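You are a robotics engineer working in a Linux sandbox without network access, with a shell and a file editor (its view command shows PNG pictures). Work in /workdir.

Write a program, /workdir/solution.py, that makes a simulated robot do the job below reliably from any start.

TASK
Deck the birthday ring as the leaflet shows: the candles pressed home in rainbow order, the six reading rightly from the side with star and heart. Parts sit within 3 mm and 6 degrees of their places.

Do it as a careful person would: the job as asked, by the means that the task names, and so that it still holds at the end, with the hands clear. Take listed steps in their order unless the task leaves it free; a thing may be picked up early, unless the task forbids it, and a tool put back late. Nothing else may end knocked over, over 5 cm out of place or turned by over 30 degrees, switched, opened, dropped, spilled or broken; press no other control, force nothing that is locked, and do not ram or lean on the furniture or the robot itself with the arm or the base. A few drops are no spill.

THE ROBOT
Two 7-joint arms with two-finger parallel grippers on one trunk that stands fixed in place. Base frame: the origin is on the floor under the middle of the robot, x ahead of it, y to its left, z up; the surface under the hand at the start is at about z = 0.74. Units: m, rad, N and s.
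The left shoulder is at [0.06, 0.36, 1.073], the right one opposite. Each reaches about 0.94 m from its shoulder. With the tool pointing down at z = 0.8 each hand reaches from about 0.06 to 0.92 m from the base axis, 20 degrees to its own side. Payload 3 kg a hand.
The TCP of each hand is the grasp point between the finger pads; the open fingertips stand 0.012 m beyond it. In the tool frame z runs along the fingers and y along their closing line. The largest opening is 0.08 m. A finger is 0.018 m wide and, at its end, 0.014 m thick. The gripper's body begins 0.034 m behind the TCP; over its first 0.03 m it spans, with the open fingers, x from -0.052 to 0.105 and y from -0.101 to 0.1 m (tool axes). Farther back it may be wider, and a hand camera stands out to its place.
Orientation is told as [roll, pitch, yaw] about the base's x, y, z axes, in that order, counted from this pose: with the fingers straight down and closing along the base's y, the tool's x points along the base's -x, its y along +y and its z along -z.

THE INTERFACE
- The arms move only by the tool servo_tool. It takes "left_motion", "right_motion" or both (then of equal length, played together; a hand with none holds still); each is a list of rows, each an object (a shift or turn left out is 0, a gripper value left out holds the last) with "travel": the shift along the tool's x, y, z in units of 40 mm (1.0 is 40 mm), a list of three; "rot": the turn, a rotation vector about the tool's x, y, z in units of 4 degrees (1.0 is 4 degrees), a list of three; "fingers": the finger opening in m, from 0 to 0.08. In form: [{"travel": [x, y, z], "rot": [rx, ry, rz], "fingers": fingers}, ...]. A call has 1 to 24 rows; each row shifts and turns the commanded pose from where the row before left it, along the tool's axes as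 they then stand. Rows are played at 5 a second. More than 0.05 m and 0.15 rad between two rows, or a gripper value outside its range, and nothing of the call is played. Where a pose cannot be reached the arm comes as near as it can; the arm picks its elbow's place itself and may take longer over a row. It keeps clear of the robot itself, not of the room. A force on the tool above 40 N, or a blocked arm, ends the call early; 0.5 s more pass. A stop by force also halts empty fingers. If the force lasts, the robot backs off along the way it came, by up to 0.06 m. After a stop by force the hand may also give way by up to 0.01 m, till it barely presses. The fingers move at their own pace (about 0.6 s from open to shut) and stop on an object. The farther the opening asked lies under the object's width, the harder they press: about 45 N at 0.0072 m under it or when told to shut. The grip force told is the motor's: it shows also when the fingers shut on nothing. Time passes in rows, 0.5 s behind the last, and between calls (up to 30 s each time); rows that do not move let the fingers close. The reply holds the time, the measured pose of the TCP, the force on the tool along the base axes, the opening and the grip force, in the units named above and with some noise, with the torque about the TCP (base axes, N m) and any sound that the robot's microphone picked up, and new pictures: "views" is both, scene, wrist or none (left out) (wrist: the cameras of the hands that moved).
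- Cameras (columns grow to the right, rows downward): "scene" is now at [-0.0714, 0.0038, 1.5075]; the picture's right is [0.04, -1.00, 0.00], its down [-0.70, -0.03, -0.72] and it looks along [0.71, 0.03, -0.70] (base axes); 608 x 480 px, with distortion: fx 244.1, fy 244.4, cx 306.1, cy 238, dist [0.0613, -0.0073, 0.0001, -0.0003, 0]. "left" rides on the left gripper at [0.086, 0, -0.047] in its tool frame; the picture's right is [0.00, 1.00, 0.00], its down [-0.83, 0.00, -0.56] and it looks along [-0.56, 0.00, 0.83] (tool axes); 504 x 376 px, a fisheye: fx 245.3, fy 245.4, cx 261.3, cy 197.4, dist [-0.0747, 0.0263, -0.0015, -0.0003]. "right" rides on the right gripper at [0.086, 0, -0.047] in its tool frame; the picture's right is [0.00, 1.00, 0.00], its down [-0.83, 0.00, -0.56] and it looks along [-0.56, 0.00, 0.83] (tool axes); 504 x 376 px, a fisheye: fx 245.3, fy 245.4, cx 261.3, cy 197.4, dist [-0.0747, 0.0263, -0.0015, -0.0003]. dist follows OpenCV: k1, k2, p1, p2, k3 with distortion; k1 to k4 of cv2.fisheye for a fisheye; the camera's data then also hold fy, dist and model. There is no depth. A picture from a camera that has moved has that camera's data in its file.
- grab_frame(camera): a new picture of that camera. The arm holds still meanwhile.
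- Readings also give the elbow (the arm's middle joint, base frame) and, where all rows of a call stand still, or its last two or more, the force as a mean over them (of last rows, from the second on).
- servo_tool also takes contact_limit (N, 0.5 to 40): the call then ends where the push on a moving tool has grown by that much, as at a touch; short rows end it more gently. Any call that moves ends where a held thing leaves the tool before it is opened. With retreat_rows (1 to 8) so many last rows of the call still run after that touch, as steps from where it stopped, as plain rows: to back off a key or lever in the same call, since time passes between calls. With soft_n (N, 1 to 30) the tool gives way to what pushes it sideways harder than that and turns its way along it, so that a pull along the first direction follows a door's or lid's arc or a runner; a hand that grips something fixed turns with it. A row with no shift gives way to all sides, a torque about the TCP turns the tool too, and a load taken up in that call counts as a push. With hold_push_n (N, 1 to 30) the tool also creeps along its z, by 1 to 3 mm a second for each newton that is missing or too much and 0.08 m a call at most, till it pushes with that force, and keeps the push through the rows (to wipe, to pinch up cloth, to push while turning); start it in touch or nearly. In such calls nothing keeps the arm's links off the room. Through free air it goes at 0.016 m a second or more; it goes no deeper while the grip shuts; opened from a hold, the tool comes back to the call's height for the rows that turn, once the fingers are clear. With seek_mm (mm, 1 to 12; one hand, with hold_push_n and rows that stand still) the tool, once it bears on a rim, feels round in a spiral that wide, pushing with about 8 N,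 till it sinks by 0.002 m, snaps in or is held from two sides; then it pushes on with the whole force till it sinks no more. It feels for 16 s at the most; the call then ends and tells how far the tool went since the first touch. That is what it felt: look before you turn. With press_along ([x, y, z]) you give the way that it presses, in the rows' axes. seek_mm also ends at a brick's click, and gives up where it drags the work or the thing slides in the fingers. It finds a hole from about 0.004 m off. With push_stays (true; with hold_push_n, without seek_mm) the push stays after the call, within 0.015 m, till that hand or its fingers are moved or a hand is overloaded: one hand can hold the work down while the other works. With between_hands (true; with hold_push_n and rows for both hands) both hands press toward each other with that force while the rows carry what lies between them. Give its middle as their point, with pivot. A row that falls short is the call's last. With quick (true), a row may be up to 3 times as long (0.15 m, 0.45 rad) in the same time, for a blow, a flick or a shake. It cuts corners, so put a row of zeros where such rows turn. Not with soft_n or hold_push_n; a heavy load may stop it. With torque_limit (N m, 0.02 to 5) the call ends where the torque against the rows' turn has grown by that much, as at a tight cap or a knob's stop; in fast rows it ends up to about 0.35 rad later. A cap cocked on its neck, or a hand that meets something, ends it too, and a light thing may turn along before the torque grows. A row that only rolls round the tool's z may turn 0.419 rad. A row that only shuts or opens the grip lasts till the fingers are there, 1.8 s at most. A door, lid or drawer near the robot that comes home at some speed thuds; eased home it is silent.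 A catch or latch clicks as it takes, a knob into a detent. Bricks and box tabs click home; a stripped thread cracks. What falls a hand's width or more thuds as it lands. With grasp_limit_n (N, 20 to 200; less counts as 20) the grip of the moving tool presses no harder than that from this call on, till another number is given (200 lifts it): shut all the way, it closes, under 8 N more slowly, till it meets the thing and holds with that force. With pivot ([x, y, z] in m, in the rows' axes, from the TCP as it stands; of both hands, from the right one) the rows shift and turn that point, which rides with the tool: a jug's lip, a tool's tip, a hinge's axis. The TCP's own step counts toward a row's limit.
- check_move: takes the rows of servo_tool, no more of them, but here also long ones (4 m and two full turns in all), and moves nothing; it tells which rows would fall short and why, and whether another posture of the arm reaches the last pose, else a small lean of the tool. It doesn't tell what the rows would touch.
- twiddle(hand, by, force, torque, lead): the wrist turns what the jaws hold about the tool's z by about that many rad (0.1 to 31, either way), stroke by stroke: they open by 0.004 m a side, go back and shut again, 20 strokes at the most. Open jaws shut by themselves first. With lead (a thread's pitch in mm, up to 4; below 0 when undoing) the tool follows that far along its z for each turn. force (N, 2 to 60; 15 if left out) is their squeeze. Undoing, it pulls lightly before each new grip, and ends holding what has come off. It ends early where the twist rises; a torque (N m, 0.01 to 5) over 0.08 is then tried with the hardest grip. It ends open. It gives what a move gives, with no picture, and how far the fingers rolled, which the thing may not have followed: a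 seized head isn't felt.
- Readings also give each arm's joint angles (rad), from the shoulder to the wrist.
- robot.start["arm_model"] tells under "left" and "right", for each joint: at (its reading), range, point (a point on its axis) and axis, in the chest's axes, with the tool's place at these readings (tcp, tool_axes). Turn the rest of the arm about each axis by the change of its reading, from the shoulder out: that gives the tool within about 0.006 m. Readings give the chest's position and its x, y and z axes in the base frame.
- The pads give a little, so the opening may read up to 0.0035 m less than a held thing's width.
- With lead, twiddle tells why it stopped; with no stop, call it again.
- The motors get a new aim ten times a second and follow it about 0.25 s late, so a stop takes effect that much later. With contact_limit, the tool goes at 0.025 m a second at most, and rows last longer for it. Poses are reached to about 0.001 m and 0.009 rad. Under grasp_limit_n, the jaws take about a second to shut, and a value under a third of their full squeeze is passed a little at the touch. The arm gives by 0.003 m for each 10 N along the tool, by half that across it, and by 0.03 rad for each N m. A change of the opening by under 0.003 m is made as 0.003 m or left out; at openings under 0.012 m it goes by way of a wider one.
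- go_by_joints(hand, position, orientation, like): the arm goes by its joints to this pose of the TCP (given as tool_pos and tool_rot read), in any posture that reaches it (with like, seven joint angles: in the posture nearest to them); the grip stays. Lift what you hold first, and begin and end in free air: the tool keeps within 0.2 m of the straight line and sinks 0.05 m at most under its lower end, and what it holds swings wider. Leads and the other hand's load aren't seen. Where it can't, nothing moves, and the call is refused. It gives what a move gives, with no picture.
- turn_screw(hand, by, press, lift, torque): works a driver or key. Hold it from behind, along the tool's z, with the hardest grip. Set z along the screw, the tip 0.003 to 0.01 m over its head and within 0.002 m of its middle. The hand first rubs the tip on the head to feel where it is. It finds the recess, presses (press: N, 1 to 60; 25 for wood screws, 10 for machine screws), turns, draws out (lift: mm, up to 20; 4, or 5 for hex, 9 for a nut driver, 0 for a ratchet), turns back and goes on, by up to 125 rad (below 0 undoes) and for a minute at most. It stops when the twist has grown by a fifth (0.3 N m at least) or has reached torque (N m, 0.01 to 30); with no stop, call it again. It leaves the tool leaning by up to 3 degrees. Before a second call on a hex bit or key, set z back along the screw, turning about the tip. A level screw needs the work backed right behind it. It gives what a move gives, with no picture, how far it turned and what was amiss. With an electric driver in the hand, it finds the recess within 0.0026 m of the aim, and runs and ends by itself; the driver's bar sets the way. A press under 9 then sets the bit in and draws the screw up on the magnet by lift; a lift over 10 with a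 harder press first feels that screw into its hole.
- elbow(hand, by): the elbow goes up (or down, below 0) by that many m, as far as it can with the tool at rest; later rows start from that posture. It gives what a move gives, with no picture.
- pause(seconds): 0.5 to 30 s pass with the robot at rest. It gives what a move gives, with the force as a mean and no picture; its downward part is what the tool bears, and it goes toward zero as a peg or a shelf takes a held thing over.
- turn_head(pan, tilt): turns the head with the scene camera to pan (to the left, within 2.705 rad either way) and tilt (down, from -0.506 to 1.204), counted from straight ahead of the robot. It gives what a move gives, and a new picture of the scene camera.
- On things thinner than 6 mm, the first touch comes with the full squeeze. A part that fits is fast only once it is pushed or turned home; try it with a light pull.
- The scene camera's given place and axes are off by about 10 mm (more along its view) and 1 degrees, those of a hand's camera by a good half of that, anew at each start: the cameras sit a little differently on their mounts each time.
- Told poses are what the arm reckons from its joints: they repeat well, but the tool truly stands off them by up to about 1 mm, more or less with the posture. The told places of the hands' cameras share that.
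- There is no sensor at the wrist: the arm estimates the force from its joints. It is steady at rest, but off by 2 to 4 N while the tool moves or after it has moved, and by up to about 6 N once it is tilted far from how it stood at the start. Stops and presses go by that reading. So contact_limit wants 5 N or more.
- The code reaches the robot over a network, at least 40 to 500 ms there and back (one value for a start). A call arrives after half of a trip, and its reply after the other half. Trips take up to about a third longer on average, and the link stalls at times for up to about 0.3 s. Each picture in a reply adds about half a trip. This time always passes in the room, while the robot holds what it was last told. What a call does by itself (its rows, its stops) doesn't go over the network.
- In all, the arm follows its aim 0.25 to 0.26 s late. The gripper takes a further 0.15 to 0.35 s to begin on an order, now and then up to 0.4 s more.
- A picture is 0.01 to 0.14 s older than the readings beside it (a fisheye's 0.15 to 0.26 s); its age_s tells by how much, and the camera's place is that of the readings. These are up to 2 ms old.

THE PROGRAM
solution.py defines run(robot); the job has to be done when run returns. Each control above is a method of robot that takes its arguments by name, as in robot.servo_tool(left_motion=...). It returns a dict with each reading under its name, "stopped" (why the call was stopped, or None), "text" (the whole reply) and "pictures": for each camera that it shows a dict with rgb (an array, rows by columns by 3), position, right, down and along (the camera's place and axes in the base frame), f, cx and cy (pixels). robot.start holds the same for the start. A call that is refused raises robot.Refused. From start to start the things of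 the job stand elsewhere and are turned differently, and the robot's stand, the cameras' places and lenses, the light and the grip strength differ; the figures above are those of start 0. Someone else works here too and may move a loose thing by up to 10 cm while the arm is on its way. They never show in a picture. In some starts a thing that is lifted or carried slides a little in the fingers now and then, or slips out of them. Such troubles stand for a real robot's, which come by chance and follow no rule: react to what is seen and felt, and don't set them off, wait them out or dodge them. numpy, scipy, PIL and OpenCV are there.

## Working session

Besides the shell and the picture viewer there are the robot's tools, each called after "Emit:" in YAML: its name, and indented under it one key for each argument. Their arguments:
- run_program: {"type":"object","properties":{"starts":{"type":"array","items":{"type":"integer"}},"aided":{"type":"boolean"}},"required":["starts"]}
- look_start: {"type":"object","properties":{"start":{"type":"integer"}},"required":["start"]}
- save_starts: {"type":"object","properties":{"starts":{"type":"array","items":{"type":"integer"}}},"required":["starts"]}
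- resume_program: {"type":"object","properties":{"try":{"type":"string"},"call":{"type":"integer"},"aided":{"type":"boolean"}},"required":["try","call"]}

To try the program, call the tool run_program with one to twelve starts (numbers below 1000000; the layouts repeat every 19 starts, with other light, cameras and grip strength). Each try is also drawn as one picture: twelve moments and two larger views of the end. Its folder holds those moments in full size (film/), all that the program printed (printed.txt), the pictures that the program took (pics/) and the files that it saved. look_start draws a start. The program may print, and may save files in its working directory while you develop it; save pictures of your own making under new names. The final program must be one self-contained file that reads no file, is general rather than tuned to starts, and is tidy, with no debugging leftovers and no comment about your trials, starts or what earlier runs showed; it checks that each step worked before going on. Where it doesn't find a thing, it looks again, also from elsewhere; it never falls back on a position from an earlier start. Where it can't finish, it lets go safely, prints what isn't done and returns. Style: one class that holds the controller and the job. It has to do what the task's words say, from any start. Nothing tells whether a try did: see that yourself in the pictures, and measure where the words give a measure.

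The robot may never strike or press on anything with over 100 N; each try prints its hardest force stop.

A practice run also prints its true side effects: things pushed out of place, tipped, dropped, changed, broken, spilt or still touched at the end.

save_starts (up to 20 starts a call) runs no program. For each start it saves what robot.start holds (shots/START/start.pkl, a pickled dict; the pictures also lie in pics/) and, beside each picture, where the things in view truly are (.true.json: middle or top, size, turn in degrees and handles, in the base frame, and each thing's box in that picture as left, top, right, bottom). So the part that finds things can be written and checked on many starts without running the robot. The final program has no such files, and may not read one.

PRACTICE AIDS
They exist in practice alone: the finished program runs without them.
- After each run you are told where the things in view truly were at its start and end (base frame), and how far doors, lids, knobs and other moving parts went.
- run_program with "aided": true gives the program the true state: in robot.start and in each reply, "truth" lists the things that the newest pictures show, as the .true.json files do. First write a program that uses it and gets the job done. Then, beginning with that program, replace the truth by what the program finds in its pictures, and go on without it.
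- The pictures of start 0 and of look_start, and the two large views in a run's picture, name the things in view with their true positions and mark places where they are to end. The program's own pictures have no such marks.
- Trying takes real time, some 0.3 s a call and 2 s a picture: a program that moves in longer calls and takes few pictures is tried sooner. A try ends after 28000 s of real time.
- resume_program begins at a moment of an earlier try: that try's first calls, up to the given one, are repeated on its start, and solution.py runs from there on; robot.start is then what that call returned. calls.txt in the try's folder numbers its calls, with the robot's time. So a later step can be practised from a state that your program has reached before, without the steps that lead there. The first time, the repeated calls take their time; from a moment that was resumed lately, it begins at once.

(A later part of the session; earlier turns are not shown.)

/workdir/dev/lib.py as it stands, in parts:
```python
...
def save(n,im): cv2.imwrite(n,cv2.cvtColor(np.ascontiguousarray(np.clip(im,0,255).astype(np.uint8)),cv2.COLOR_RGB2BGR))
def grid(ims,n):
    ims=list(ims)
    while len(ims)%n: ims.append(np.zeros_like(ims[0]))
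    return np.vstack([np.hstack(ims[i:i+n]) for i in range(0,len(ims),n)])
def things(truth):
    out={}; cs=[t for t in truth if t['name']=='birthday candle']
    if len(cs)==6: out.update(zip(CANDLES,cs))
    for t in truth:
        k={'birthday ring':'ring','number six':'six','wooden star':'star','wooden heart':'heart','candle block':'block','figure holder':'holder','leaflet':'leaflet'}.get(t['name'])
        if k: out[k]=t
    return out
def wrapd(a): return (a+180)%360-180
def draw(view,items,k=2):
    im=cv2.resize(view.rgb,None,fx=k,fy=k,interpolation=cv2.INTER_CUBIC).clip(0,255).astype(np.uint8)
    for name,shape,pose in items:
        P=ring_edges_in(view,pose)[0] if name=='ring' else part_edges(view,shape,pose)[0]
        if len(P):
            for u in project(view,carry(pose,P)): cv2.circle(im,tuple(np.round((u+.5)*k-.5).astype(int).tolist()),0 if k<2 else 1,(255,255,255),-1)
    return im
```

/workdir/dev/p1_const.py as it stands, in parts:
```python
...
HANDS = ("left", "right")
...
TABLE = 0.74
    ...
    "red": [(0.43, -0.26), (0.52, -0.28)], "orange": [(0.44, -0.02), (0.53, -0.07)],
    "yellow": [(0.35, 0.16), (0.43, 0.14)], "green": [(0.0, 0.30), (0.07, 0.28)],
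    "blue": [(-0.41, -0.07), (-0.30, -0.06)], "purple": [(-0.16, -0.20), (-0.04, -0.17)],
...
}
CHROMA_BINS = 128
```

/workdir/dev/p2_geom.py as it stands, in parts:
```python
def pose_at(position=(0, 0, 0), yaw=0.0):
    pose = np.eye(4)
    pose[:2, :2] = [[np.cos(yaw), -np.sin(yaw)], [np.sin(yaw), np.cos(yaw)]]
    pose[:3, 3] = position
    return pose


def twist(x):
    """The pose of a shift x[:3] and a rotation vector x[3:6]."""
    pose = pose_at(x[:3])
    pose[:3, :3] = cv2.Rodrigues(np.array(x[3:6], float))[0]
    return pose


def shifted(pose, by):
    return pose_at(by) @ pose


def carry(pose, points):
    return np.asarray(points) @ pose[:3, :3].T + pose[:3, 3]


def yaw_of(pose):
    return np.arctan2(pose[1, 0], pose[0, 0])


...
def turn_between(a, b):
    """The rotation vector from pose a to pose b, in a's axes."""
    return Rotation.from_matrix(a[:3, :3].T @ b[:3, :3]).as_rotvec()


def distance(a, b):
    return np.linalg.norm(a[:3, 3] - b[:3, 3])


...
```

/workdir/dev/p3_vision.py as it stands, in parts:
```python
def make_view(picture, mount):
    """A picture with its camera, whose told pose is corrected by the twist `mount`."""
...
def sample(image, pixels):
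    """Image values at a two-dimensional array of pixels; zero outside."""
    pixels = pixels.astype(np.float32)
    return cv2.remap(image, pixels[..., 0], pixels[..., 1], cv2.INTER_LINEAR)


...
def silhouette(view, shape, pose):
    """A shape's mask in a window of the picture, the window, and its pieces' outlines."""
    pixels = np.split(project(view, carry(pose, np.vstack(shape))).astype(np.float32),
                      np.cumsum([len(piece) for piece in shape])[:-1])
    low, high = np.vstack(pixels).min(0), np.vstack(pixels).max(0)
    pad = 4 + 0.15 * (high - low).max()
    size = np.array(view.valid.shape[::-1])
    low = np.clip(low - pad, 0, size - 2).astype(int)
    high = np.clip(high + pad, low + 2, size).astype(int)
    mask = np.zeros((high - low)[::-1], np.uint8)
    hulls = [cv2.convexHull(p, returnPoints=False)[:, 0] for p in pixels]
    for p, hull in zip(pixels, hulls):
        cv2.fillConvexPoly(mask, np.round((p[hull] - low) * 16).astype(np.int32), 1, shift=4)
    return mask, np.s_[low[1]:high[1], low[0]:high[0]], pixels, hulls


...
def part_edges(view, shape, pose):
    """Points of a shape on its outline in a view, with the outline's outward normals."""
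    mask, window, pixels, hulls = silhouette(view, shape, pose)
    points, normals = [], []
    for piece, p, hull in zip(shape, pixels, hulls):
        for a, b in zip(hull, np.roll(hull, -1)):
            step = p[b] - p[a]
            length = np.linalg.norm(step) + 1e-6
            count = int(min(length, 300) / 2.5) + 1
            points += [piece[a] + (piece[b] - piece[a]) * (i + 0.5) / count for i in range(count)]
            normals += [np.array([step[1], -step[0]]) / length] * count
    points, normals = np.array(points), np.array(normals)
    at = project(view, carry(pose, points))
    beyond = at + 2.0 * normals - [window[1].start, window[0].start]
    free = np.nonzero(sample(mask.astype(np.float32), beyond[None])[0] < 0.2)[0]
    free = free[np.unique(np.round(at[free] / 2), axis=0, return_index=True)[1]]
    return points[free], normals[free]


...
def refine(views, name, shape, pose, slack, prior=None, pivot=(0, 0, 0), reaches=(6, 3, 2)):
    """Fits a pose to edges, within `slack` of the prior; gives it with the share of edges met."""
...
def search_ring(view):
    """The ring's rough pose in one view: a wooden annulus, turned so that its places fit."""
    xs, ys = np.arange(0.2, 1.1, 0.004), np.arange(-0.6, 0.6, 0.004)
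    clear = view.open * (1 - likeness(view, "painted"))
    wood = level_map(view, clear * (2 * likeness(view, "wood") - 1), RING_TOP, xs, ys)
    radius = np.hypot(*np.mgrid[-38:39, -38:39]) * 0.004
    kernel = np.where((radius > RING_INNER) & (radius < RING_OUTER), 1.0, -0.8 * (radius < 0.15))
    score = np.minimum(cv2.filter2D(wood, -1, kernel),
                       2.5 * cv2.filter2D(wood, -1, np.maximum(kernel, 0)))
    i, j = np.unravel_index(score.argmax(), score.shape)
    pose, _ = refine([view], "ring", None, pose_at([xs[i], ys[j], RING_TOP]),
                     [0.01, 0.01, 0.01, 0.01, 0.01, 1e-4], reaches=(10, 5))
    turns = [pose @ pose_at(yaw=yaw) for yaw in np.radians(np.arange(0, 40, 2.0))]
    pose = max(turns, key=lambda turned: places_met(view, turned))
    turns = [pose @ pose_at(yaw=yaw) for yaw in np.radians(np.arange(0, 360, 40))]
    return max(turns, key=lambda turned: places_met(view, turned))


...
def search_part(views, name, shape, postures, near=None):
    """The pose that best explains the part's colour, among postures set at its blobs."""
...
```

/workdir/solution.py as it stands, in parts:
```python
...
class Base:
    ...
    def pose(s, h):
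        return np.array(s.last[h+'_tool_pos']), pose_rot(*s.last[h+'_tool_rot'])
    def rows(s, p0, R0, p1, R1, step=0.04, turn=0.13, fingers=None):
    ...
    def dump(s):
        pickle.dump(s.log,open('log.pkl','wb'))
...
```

View /workdir/v/a.png

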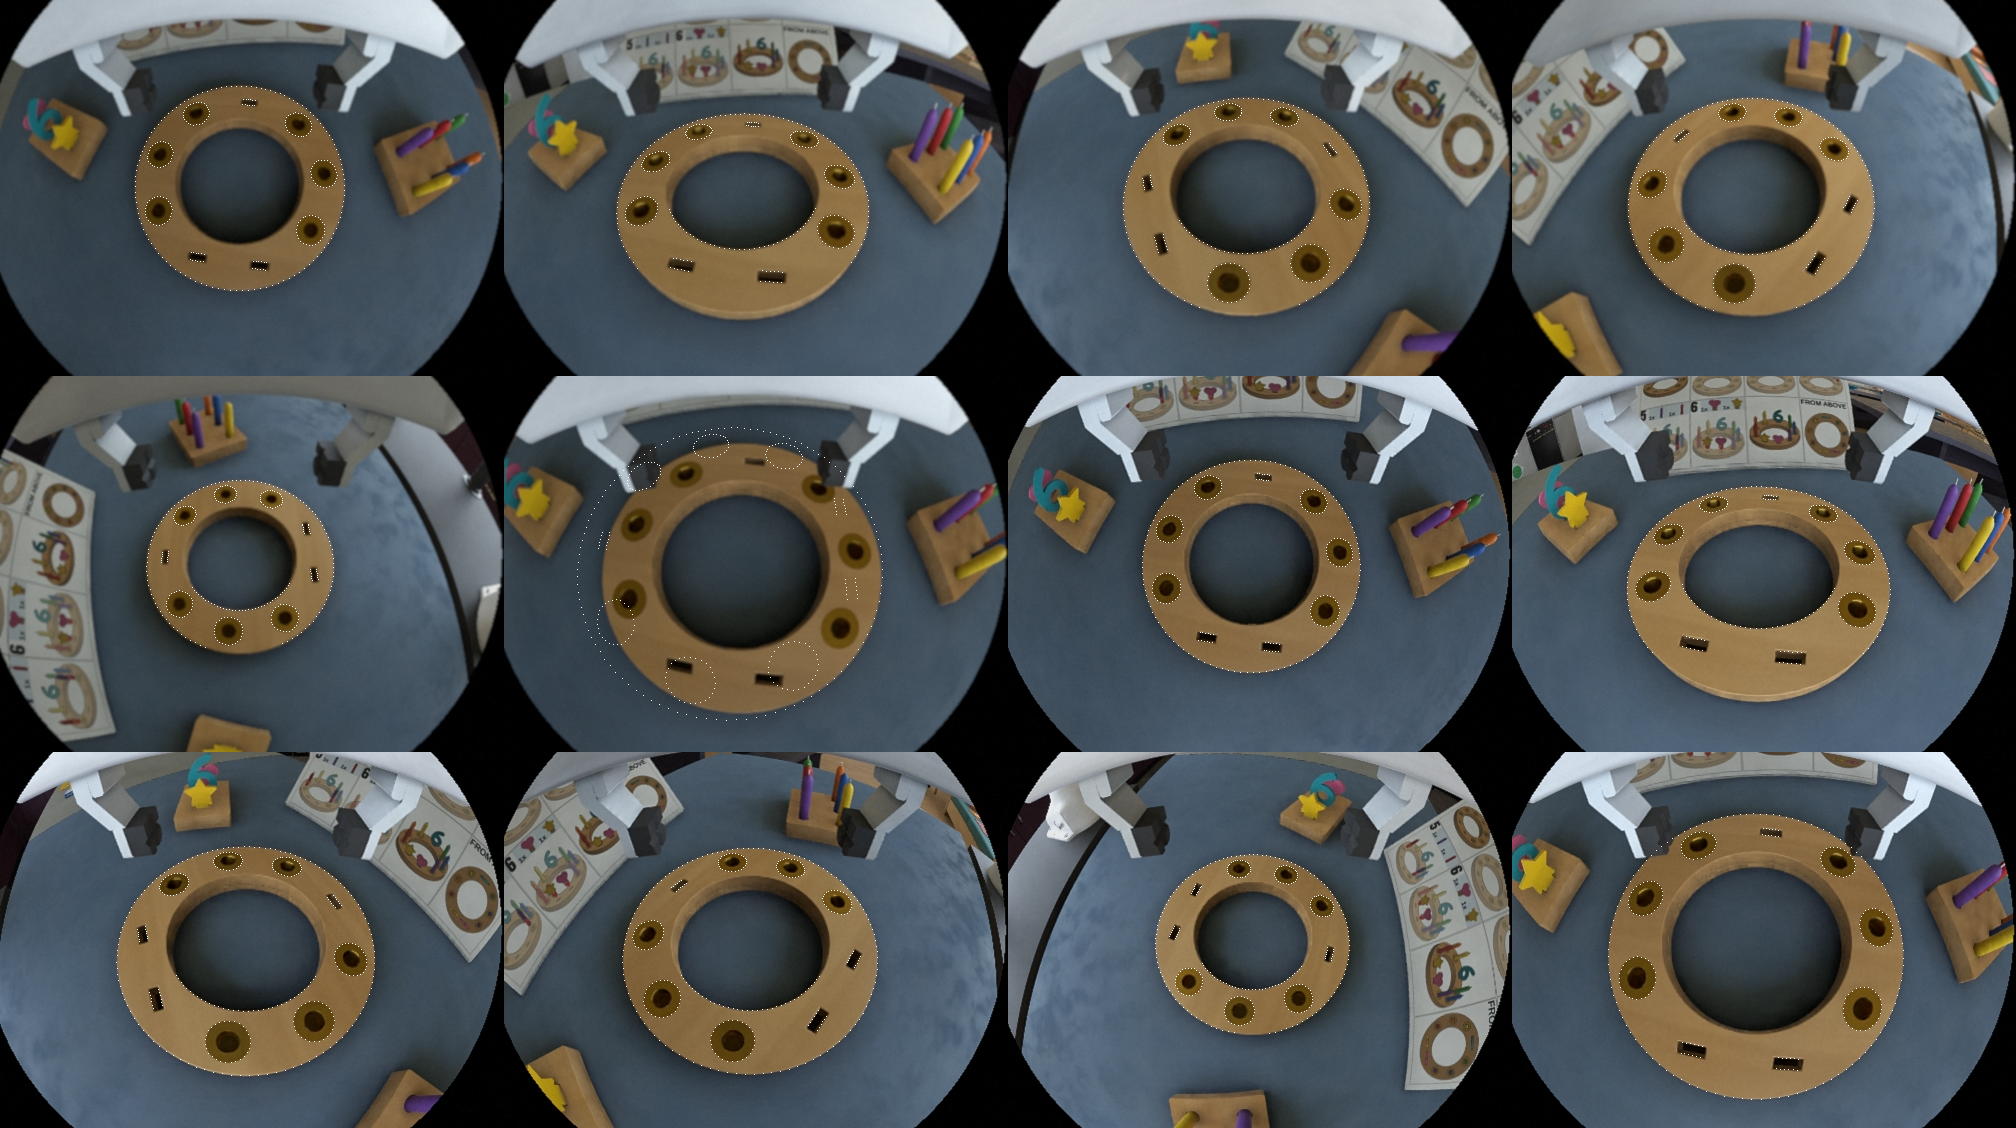

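```bash
cd /workdir; sed -i 's/\[0.01, 0.01, 0.01, 0.01, 0.01, 1e-4\], reaches=(10, 5))/[0.01, 0.01, 0.02, 0.01, 0.01, 1e-4], reaches=(24, 12, 5))/' dev/p3_vision.py; cat > /tmp/a.py <<'E'
exec(open('/workdir/dev/lib.py').read())
M=pickle.load(open('/tmp/mounts.pkl','rb'))
def standing(name):
    n=1 if name in CANDLES else 24 if name=='six' else 12
    return [pose_at([0,0,FOOT],np.radians(15*i)) for i in range(n)]
ims=[]
for f in sorted(glob.glob('runs/006_start*/log.pkl')):
    L=pickle.load(open(f,'rb')); out=[]; t0=time.time()
    for l in L:
        if 'over' in l[0]:
            name=l[0].split()[0]; h=l[1]
            v=make_view(l[2]['pictures'][h],M[f,h]); T=things(l[2]['truth'])
            p,s=search_part([v],name,SEATED_SHAPES[name],standing(name))
            q,met=refine([v],name,SEATED_SHAPES[name],p,[.01,.01,.001,.005,.005,.2 if name in FIGURES else 1e-4])
            ts=[t for t in l[2]['truth'] if t['name']==('birthday candle' if name in CANDLES else {'six':'number six'}.get(name,'wooden '+name))]
            t=min(ts,key=lambda t:np.linalg.norm(q[:2,3]-t['centre'][:2])); e=(q[:2,3]-t['centre'][:2])*1000
            out.append(f"{name[:3]} {s:.2f}/{met:.2f} {e[0]:.0f},{e[1]:.0f}"+(f" {wrapd(np.degrees(yaw_of(q))-t['yaw']):.0f}d" if name in FIGURES else ''))
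            if f[14:16] in('10','11'): ims.append(draw(v,[(name,SEATED_SHAPES[name],q)],2)[::-1,::-1][150:650,310:710])
    print(f[9:16],' | '.join(out),round(time.time()-t0,1))
save('v/a.png',grid([ims[i] for i in (0,1,2,3,7,8,9,14,16,17)],5))
E
python3 /tmp/a.py
```

```text
start10 six 0.66/0.78 0,-0 -1d | yel 0.68/0.61 0,-0 | gre 0.74/0.64 -0,1 | ora 0.63/0.58 -2,-0 | blu 0.66/0.71 -0,-1 | red 0.77/0.65 -1,-1 | pur 0.76/0.64 -0,1 | sta 0.49/0.29 -1,-126 137d | hea 0.73/0.78 1,2 0d 0.7
start11 six 0.66/0.75 -1,-1 -1d | yel 0.56/0.66 1,-1 | gre 0.72/0.60 -1,1 | ora 0.57/0.65 0,-0 | blu 0.75/0.69 -1,-0 | red 0.78/0.53 -1,0 | pur 0.77/0.67 -0,1 | sta 0.59/0.69 2,1 0d | hea 0.75/0.76 1,-0 -0d 0.6
start12 six 0.69/0.82 -0,1 -1d | yel 0.70/0.66 -0,0 | gre 0.76/0.64 -1,-0 | ora 0.67/0.65 0,1 | blu 0.68/0.69 -0,0 | red 0.77/0.62 -1,0 | pur 0.77/0.67 1,0 | sta 0.67/0.66 0,-0 180d | hea 0.75/0.75 1,0 -180d 0.5
start15 six 0.68/0.81 -1,1 -0d | yel 0.70/0.68 0,1 | gre 0.78/0.64 -1,1 | ora 0.67/0.68 -0,1 | blu 0.70/0.69 -1,2 | red 0.77/0.70 -1,0 | pur 0.77/0.68 -1,1 | sta 0.61/0.62 0,1 -0d | hea 0.75/0.76 1,1 -0d 0.5
start17 six 0.63/0.74 15,-4 0d | yel 0.65/0.62 -0,1 | gre 0.73/0.64 -3,1 | ora 0.60/0.55 -2,1 | blu 0.66/0.64 -1,1 | red 0.77/0.64 -1,0 | pur 0.76/0.65 -2,-0 | sta 0.65/0.69 16,-6 180d | hea 0.75/0.75 16,-5 179d 0.5
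start18 six 0.66/0.78 -2,1 2d | yel 0.69/0.65 3,0 | gre 0.77/0.61 2,2 | ora 0.74/0.61 2,1 | blu 0.70/0.68 1,1 | red 0.81/0.68 0,2 | pur 0.78/0.59 1,1 | sta 0.56/0.63 -1,1 1d | hea 0.72/0.68 -1,0 1d 0.6
start21 six 0.64/0.80 -7,-6 1d | yel 0.66/0.67 -1,-0 | gre 0.78/0.65 -1,-0 | ora 0.62/0.65 -1,-0 | blu 0.68/0.70 -2,-1 | red 0.78/0.65 -2,-0 | pur 0.77/0.61 -2,-0 | sta 0.56/0.57 -7,-6 -179d | hea 0.73/0.74 -6,-6 -180d 0.5
start22 six 0.67/0.80 -0,1 2d | yel 0.69/0.61 -0,-1 | gre 0.74/0.68 -0,-1 | ora 0.64/0.63 -1,-0 | blu 0.66/0.68 -1,-0 | red 0.75/0.59 -1,-1 | pur 0.75/0.68 -0,-1 | sta 0.64/0.64 -0,2 -180d | hea 0.74/0.68 1,-0 -180d 0.5
start3/ six 0.65/0.80 0,-0 1d | yel 0.67/0.64 -0,-1 | gre 0.77/0.64 -0,-0 | ora 0.62/0.65 -0,-0 | blu 0.69/0.71 -1,-0 | red 0.77/0.63 -1,1 | pur 0.75/0.62 -1,0 | sta 0.62/0.67 -1,1 -179d | hea 0.74/0.76 1,-2 -179d 0.6
start5/ six 0.67/0.77 -0,-4 -0d | yel 0.68/0.62 -2,-5 | gre 0.75/0.63 -3,-4 | ora 0.56/0.54 -3,-4 | blu 0.67/0.67 -3,-5 | red 0.73/0.62 -4,-4 | pur 0.74/0.62 -3,-4 | sta 0.59/0.66 1,-4 -0d | hea 0.73/0.78 1,-5 -1d 0.5
start6/ six 0.67/0.81 -3,-0 -0d | yel 0.70/0.59 -2,-3 | gre 0.75/0.65 -2,-3 | ora 0.70/0.62 -1,-2 | blu 0.67/0.66 -2,-2 | red 0.77/0.65 -2,-1 | pur 0.74/0.61 -2,-2 | sta 0.59/0.63 -3,-0 -1d | hea 0.74/0.75 -3,0 -1d 0.5
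start9/ six 0.66/0.70 -7,7 -1d | yel 0.69/0.58 0,0 | gre 0.72/0.62 -1,-1 | ora 0.70/0.64 -0,-1 | blu 0.64/0.62 -1,-1 | red 0.78/0.64 -1,-1 | pur 0.76/0.63 -1,0 | sta 0.61/0.70 -6,8 179d | hea 0.73/0.64 -6,7 -180d 0.5
```

View /workdir/v/a.png

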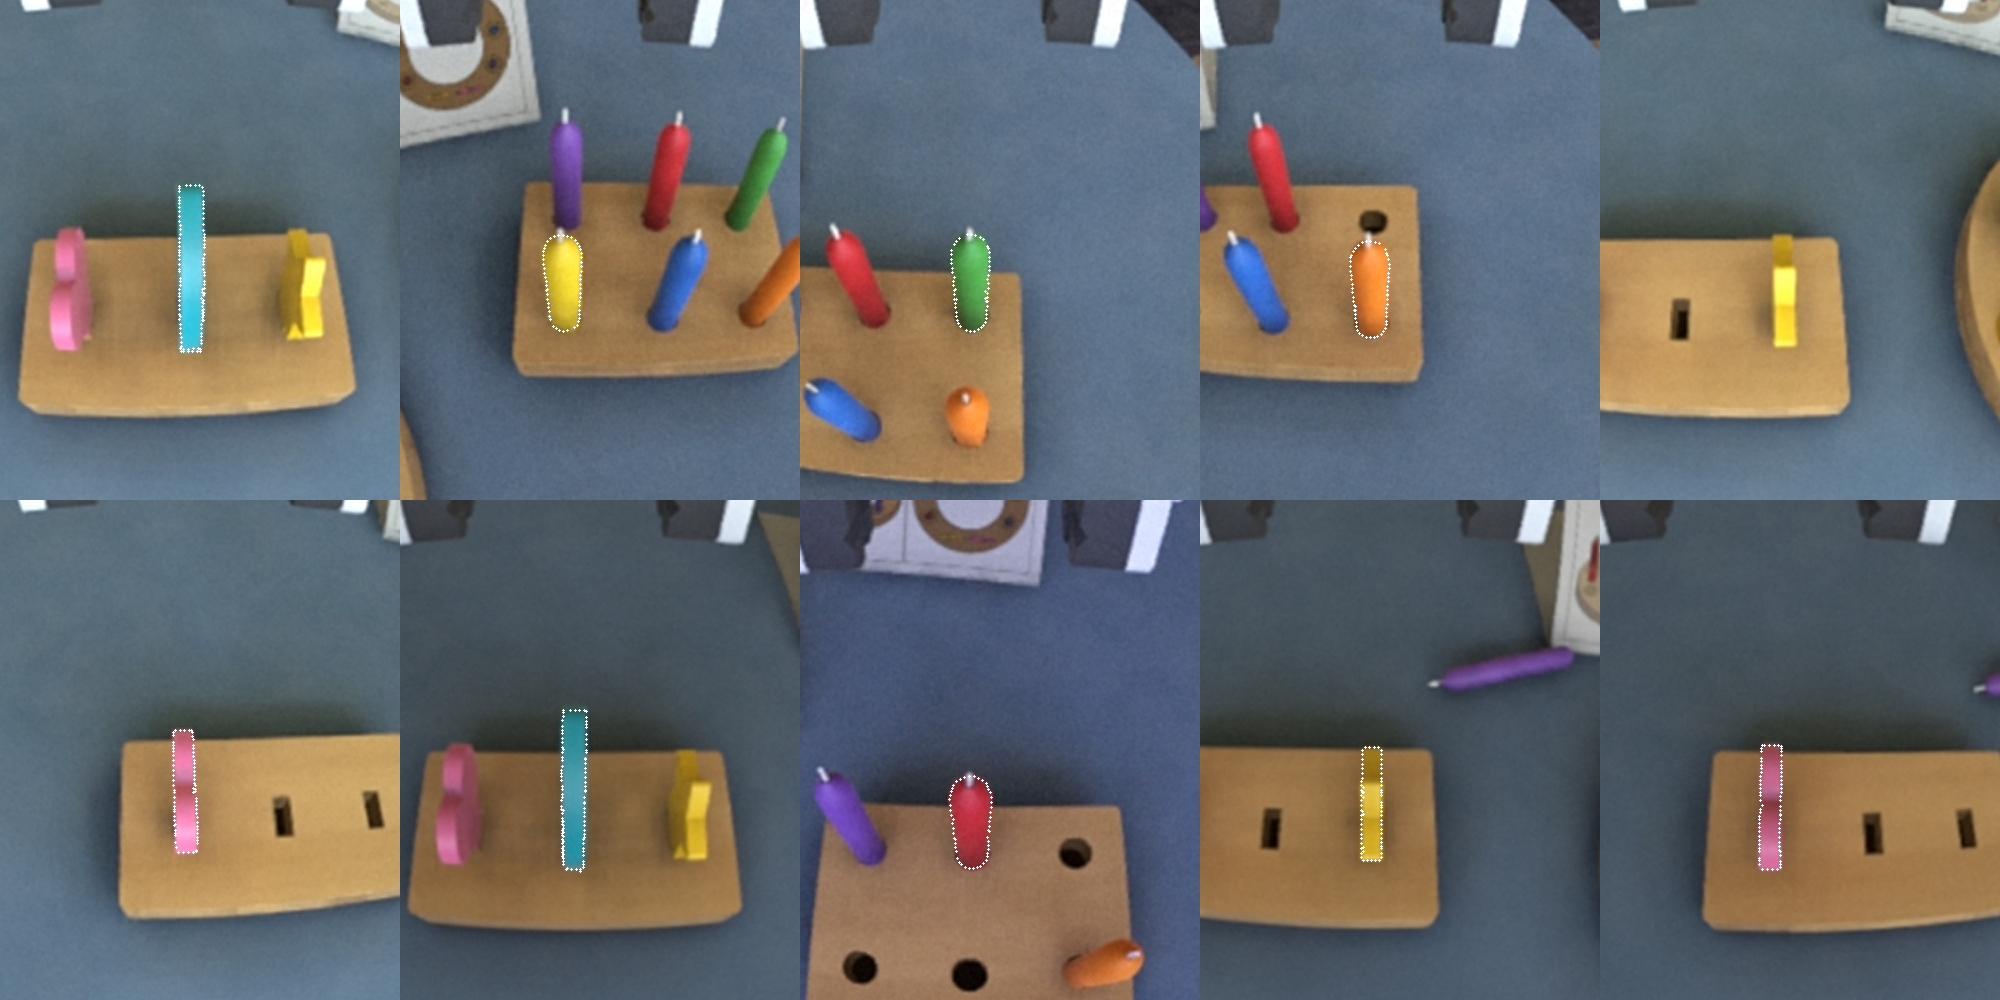

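```bash
cd /workdir; python3 - <<'E'
s=open('dev/p1_const.py').read()
s=s.replace('''"yellow": [(0.35, 0.16), (0.43, 0.14)]''','''"yellow": [(0.31, 0.17), (0.42, 0.14)]''')
s=s.replace('''CHROMA_BINS = 128
''','''CHROMA_BINS = 128

SHOULDERS = {"left": np.array([0.06, 0.36, 1.073]), "right": np.array([0.06, -0.36, 1.073])}
SIDE = {"left": 1, "right": -1}
FLANGE, WRIST_OFFSET = 0.207, 0.088  # from the TCP back to the last joint, and on to the wrist
STRETCH = 0.712  # farthest use of the wrist from the shoulder
SPIN_MIDDLE, SPIN_RANGE = -0.785, 2.6  # usable travel of the last joint
CAMERA = np.array([0.086, 0.0, -0.047])
FINGERS_DOWN = np.diag([-1.0, 1.0, -1.0, 1.0])
TRAVEL_HEIGHT = 0.96
''')
open('dev/p1_const.py','w').write(s)
s=open('dev/p3_vision.py').read()
s=s.replace('''    mask = np.zeros((high - low)[::-1], np.uint8)
''','''    mask = np.zeros(3 * (high - low)[::-1], np.uint8)
''').replace('''        cv2.fillConvexPoly(mask, np.round((p[hull] - low) * 16).astype(np.int32), 1, shift=4)
''','''        cv2.fillConvexPoly(mask, np.round((p[hull] - low) * 3 + 1).astype(np.int32), 255)
    mask = cv2.resize(mask, tuple(high - low), interpolation=cv2.INTER_AREA) / np.float32(255)
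''').replace("sample(mask.astype(np.float32), beyond[None])[0] < 0.2","sample(mask, beyond[None])[0] < 0.15")
open('dev/p3_vision.py','w').write(s)
E
cat > dev/p4_arm.py <<'E'
def tool_pose(position, heading=0.0, tilt=0.0):
    """Fingers down with the camera facing `heading`, then tipped that way by `tilt`."""
    return pose_at(position, heading) @ twist([0, 0, 0, 0, -tilt, 0]) @ FINGERS_DOWN


def bearing(hand, point):
    x, y = (point - SHOULDERS[hand])[:2]
    return np.arctan2(y, x)


def wrapped(angle):
    return (angle + np.pi) % (2 * np.pi) - np.pi


def arm_state(hand, pose):
    """How far the wrist is from the shoulder, and the last joint from its middle, at a tool pose."""
    x, y, z = (pose[:3, 3] - SHOULDERS[hand]) @ pose[:3, :3] - [0, 0, FLANGE]
    spin = wrapped(SIDE[hand] * np.arctan2(-y, -x) - SPIN_MIDDLE)
    return np.hypot(z, np.hypot(x, y) - WRIST_OFFSET), spin


def within_reach(hand, pose):
    stretch, spin = arm_state(hand, pose)
    return 0.3 < stretch < STRETCH and abs(spin) < SPIN_RANGE


def way_between(hand, start, goal, step=0.04, turn=0.12):
    """Tool poses along a straight way, turning the way round that the last joint allows."""
    headings = [np.arctan2(-pose[0, 1], pose[1, 1]) for pose in (start, goal)]
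    swing = wrapped(headings[1] - headings[0])
    needed = (SIDE[hand] * (arm_state(hand, goal)[1] - arm_state(hand, start)[1])
              + bearing(hand, goal[:3, 3]) - bearing(hand, start[:3, 3]))
    swing += 2 * np.pi * np.round((needed - swing) / (2 * np.pi))
    rest = turn_between(pose_at(yaw=swing) @ start, goal)
    count = int(max(distance(start, goal) / step, (abs(swing) + np.linalg.norm(rest)) / turn)) + 1
    poses = []
    for t in np.arange(1, count + 1) / count:
        poses.append(pose_at(yaw=t * swing) @ start @ twist([0, 0, 0, *(t * rest)]))
        poses[-1][:3, 3] = (1 - t) * start[:3, 3] + t * goal[:3, 3]
    return poses


def rows_along(poses):
    """Rows for servo_tool that lead from the first tool pose through the others."""
    return [{"travel": ((np.linalg.inv(a) @ b)[:3, 3] / 0.04).tolist(),
             "rot": (np.degrees(turn_between(a, b)) / 4).tolist()} for a, b in zip(poses, poses[1:])]


def hand_boxes(opening):
    """The hand as boxes in the tool frame: their middles and half sizes."""
    half = opening / 2
    boxes = np.array([
        [(-0.010, half, -0.008), (0.010, half + 0.015, 0.012)],  # fingertips
        [(-0.010, -half - 0.015, -0.008), (0.010, -half, 0.012)],
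        [(-0.012, half, -0.034), (0.012, half + 0.03, -0.008)],  # fingers
        [(-0.012, -half - 0.03, -0.034), (0.012, -half, -0.008)],
        [(-0.021, -0.101, -0.064), (0.021, 0.101, -0.034)],  # palm
        [(-0.034, -0.104, -0.11), (0.034, 0.104, -0.058)],
        [(-0.056, -0.045, -0.11), (-0.02, 0.045, -0.044)],  # bulge opposite the camera
        [(0.066, -0.022, -0.085), (0.108, 0.022, -0.040)],  # camera and its bracket
        [(0.02, -0.022, -0.115), (0.09, 0.022, -0.058)],
        [(-0.065, -0.065, -0.27), (0.065, 0.065, -0.11)],  # wrist
    ])
    return boxes.mean(1), (boxes[:, 1] - boxes[:, 0]) / 2


def clearance(pose, opening, obstacles):
    """The hand's least distance from balls given as rows of x, y, z and radius."""
    middles, halves = hand_boxes(opening)
    local = (obstacles[:, :3] - pose[:3, 3]) @ pose[:3, :3]
    near = np.abs(local - [0, 0, -0.11]).max(1) < 0.22
    gaps = np.abs(local[near, None] - middles) - halves
    apart = np.linalg.norm(np.maximum(gaps, 0), axis=2) + np.minimum(gaps.max(2), 0)
    lowest = carry(pose, middles)[:, 2] - halves @ np.abs(pose[2, :3])
    return min((apart - obstacles[near, 3:]).min(initial=0.05), lowest[2:].min() - TABLE)


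E
cat > /tmp/probe.py <<'E'
import pickle
def run(robot):
    log=[]; st={'last':robot.start}
    def tool(h):
        p=pose_at(st['last'][h+'_tool_pos']); p[:3,:3]=Rotation.from_euler('xyz',st['last'][h+'_tool_rot']).as_matrix(); return p@FINGERS_DOWN
    def move(h,g):
        s=tool(h); rows=rows_along([s]+way_between(h,s,g))+[{'fingers':0.08}]
        for i in range(0,len(rows),24): st['last']=robot.servo_tool(**{h+'_motion':rows[i:i+24]})
        e=distance(tool(h),g)
        if e>0.003 or st['last']['stopped']: print('off',h,round(e,4),st['last']['stopped'],arm_state(h,g))
    def snap(c,tag):
        r=robot.grab_frame(camera=c); log.append((tag,c,dict(r),{k:v for k,v in st['last'].items() if k!='pictures'})); return r
    park={h:tool_pose([0.36,SIDE[h]*0.56,1.06],SIDE[h]*0.3) for h in HANDS}
    for h in HANDS: move(h,park[h])
    T={t['name']:t for t in snap('scene','parked')['truth']}
    ring=np.array(T['birthday ring']['centre'])
    def look(h,target,turn,tilt,back,z,tag):
        hd=bearing(h,target)+np.radians(turn)
        g=tool_pose([target[0]-back*np.cos(hd),target[1]-back*np.sin(hd),z],hd,np.radians(tilt))
        for _ in range(30):
            if arm_state(h,g)[0]<0.69: break
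            b=bearing(h,g[:3,3]); g=shifted(g,[-0.01*np.cos(b),-0.01*np.sin(b),0])
        move(h,g); snap(h,tag)
    for h,stand in (('right','candle block'),('left','figure holder')):
        c=np.array(T[stand]['centre'])
        for turn in (40,-30): look(h,c,turn*SIDE[h],0,0.06,0.96,'stand')
        for turn,tilt,back,z in ((-80,0,0.04,0.96),(0,20,0.13,0.95),(0,-8,0.03,0.96),(75,0,0.04,0.96)): look(h,ring,turn*SIDE[h],tilt,back,z,'cal')
        if h=='left' and abs(ring[0]-0.744)<0.002:
            s=tool(h)
            for g in (tool_pose([0.7,0.1,0.9]),tool_pose([0.9,0.0,0.9])):
                r=robot.check_move(left_motion=rows_along([s]+way_between(h,s,g,1,1))); print({k:v for k,v in r.items() if k not in('truth',)})
        move(h,park[h])
    snap('scene','parked')
    print('t',st['last']['clock'],st['last']['left_elbow'],st['last']['right_elbow'])
    pickle.dump(log,open('log.pkl','wb'))
E
cat dev/p[1-4]_*.py /tmp/probe.py > solution.py; python3 -c "
exec(open('dev/lib.py').read())
print(arm_state('left',tool_pose([0.5428, 0.3111, 1.0659])),0.087+.785,arm_state('right',tool_pose([0.6392, -0.2738, 1.066])),0.152+.785, tool_pose([0,0,0],0,0.3)[:3,2])"
```

```text
(np.float64(0.44472859815679305), np.float64(0.885939951197277)) 0.872 (np.float64(0.5362696417833709), np.float64(0.9327415516473456)) 0.937 [ 0.3   0.   -0.96]
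```

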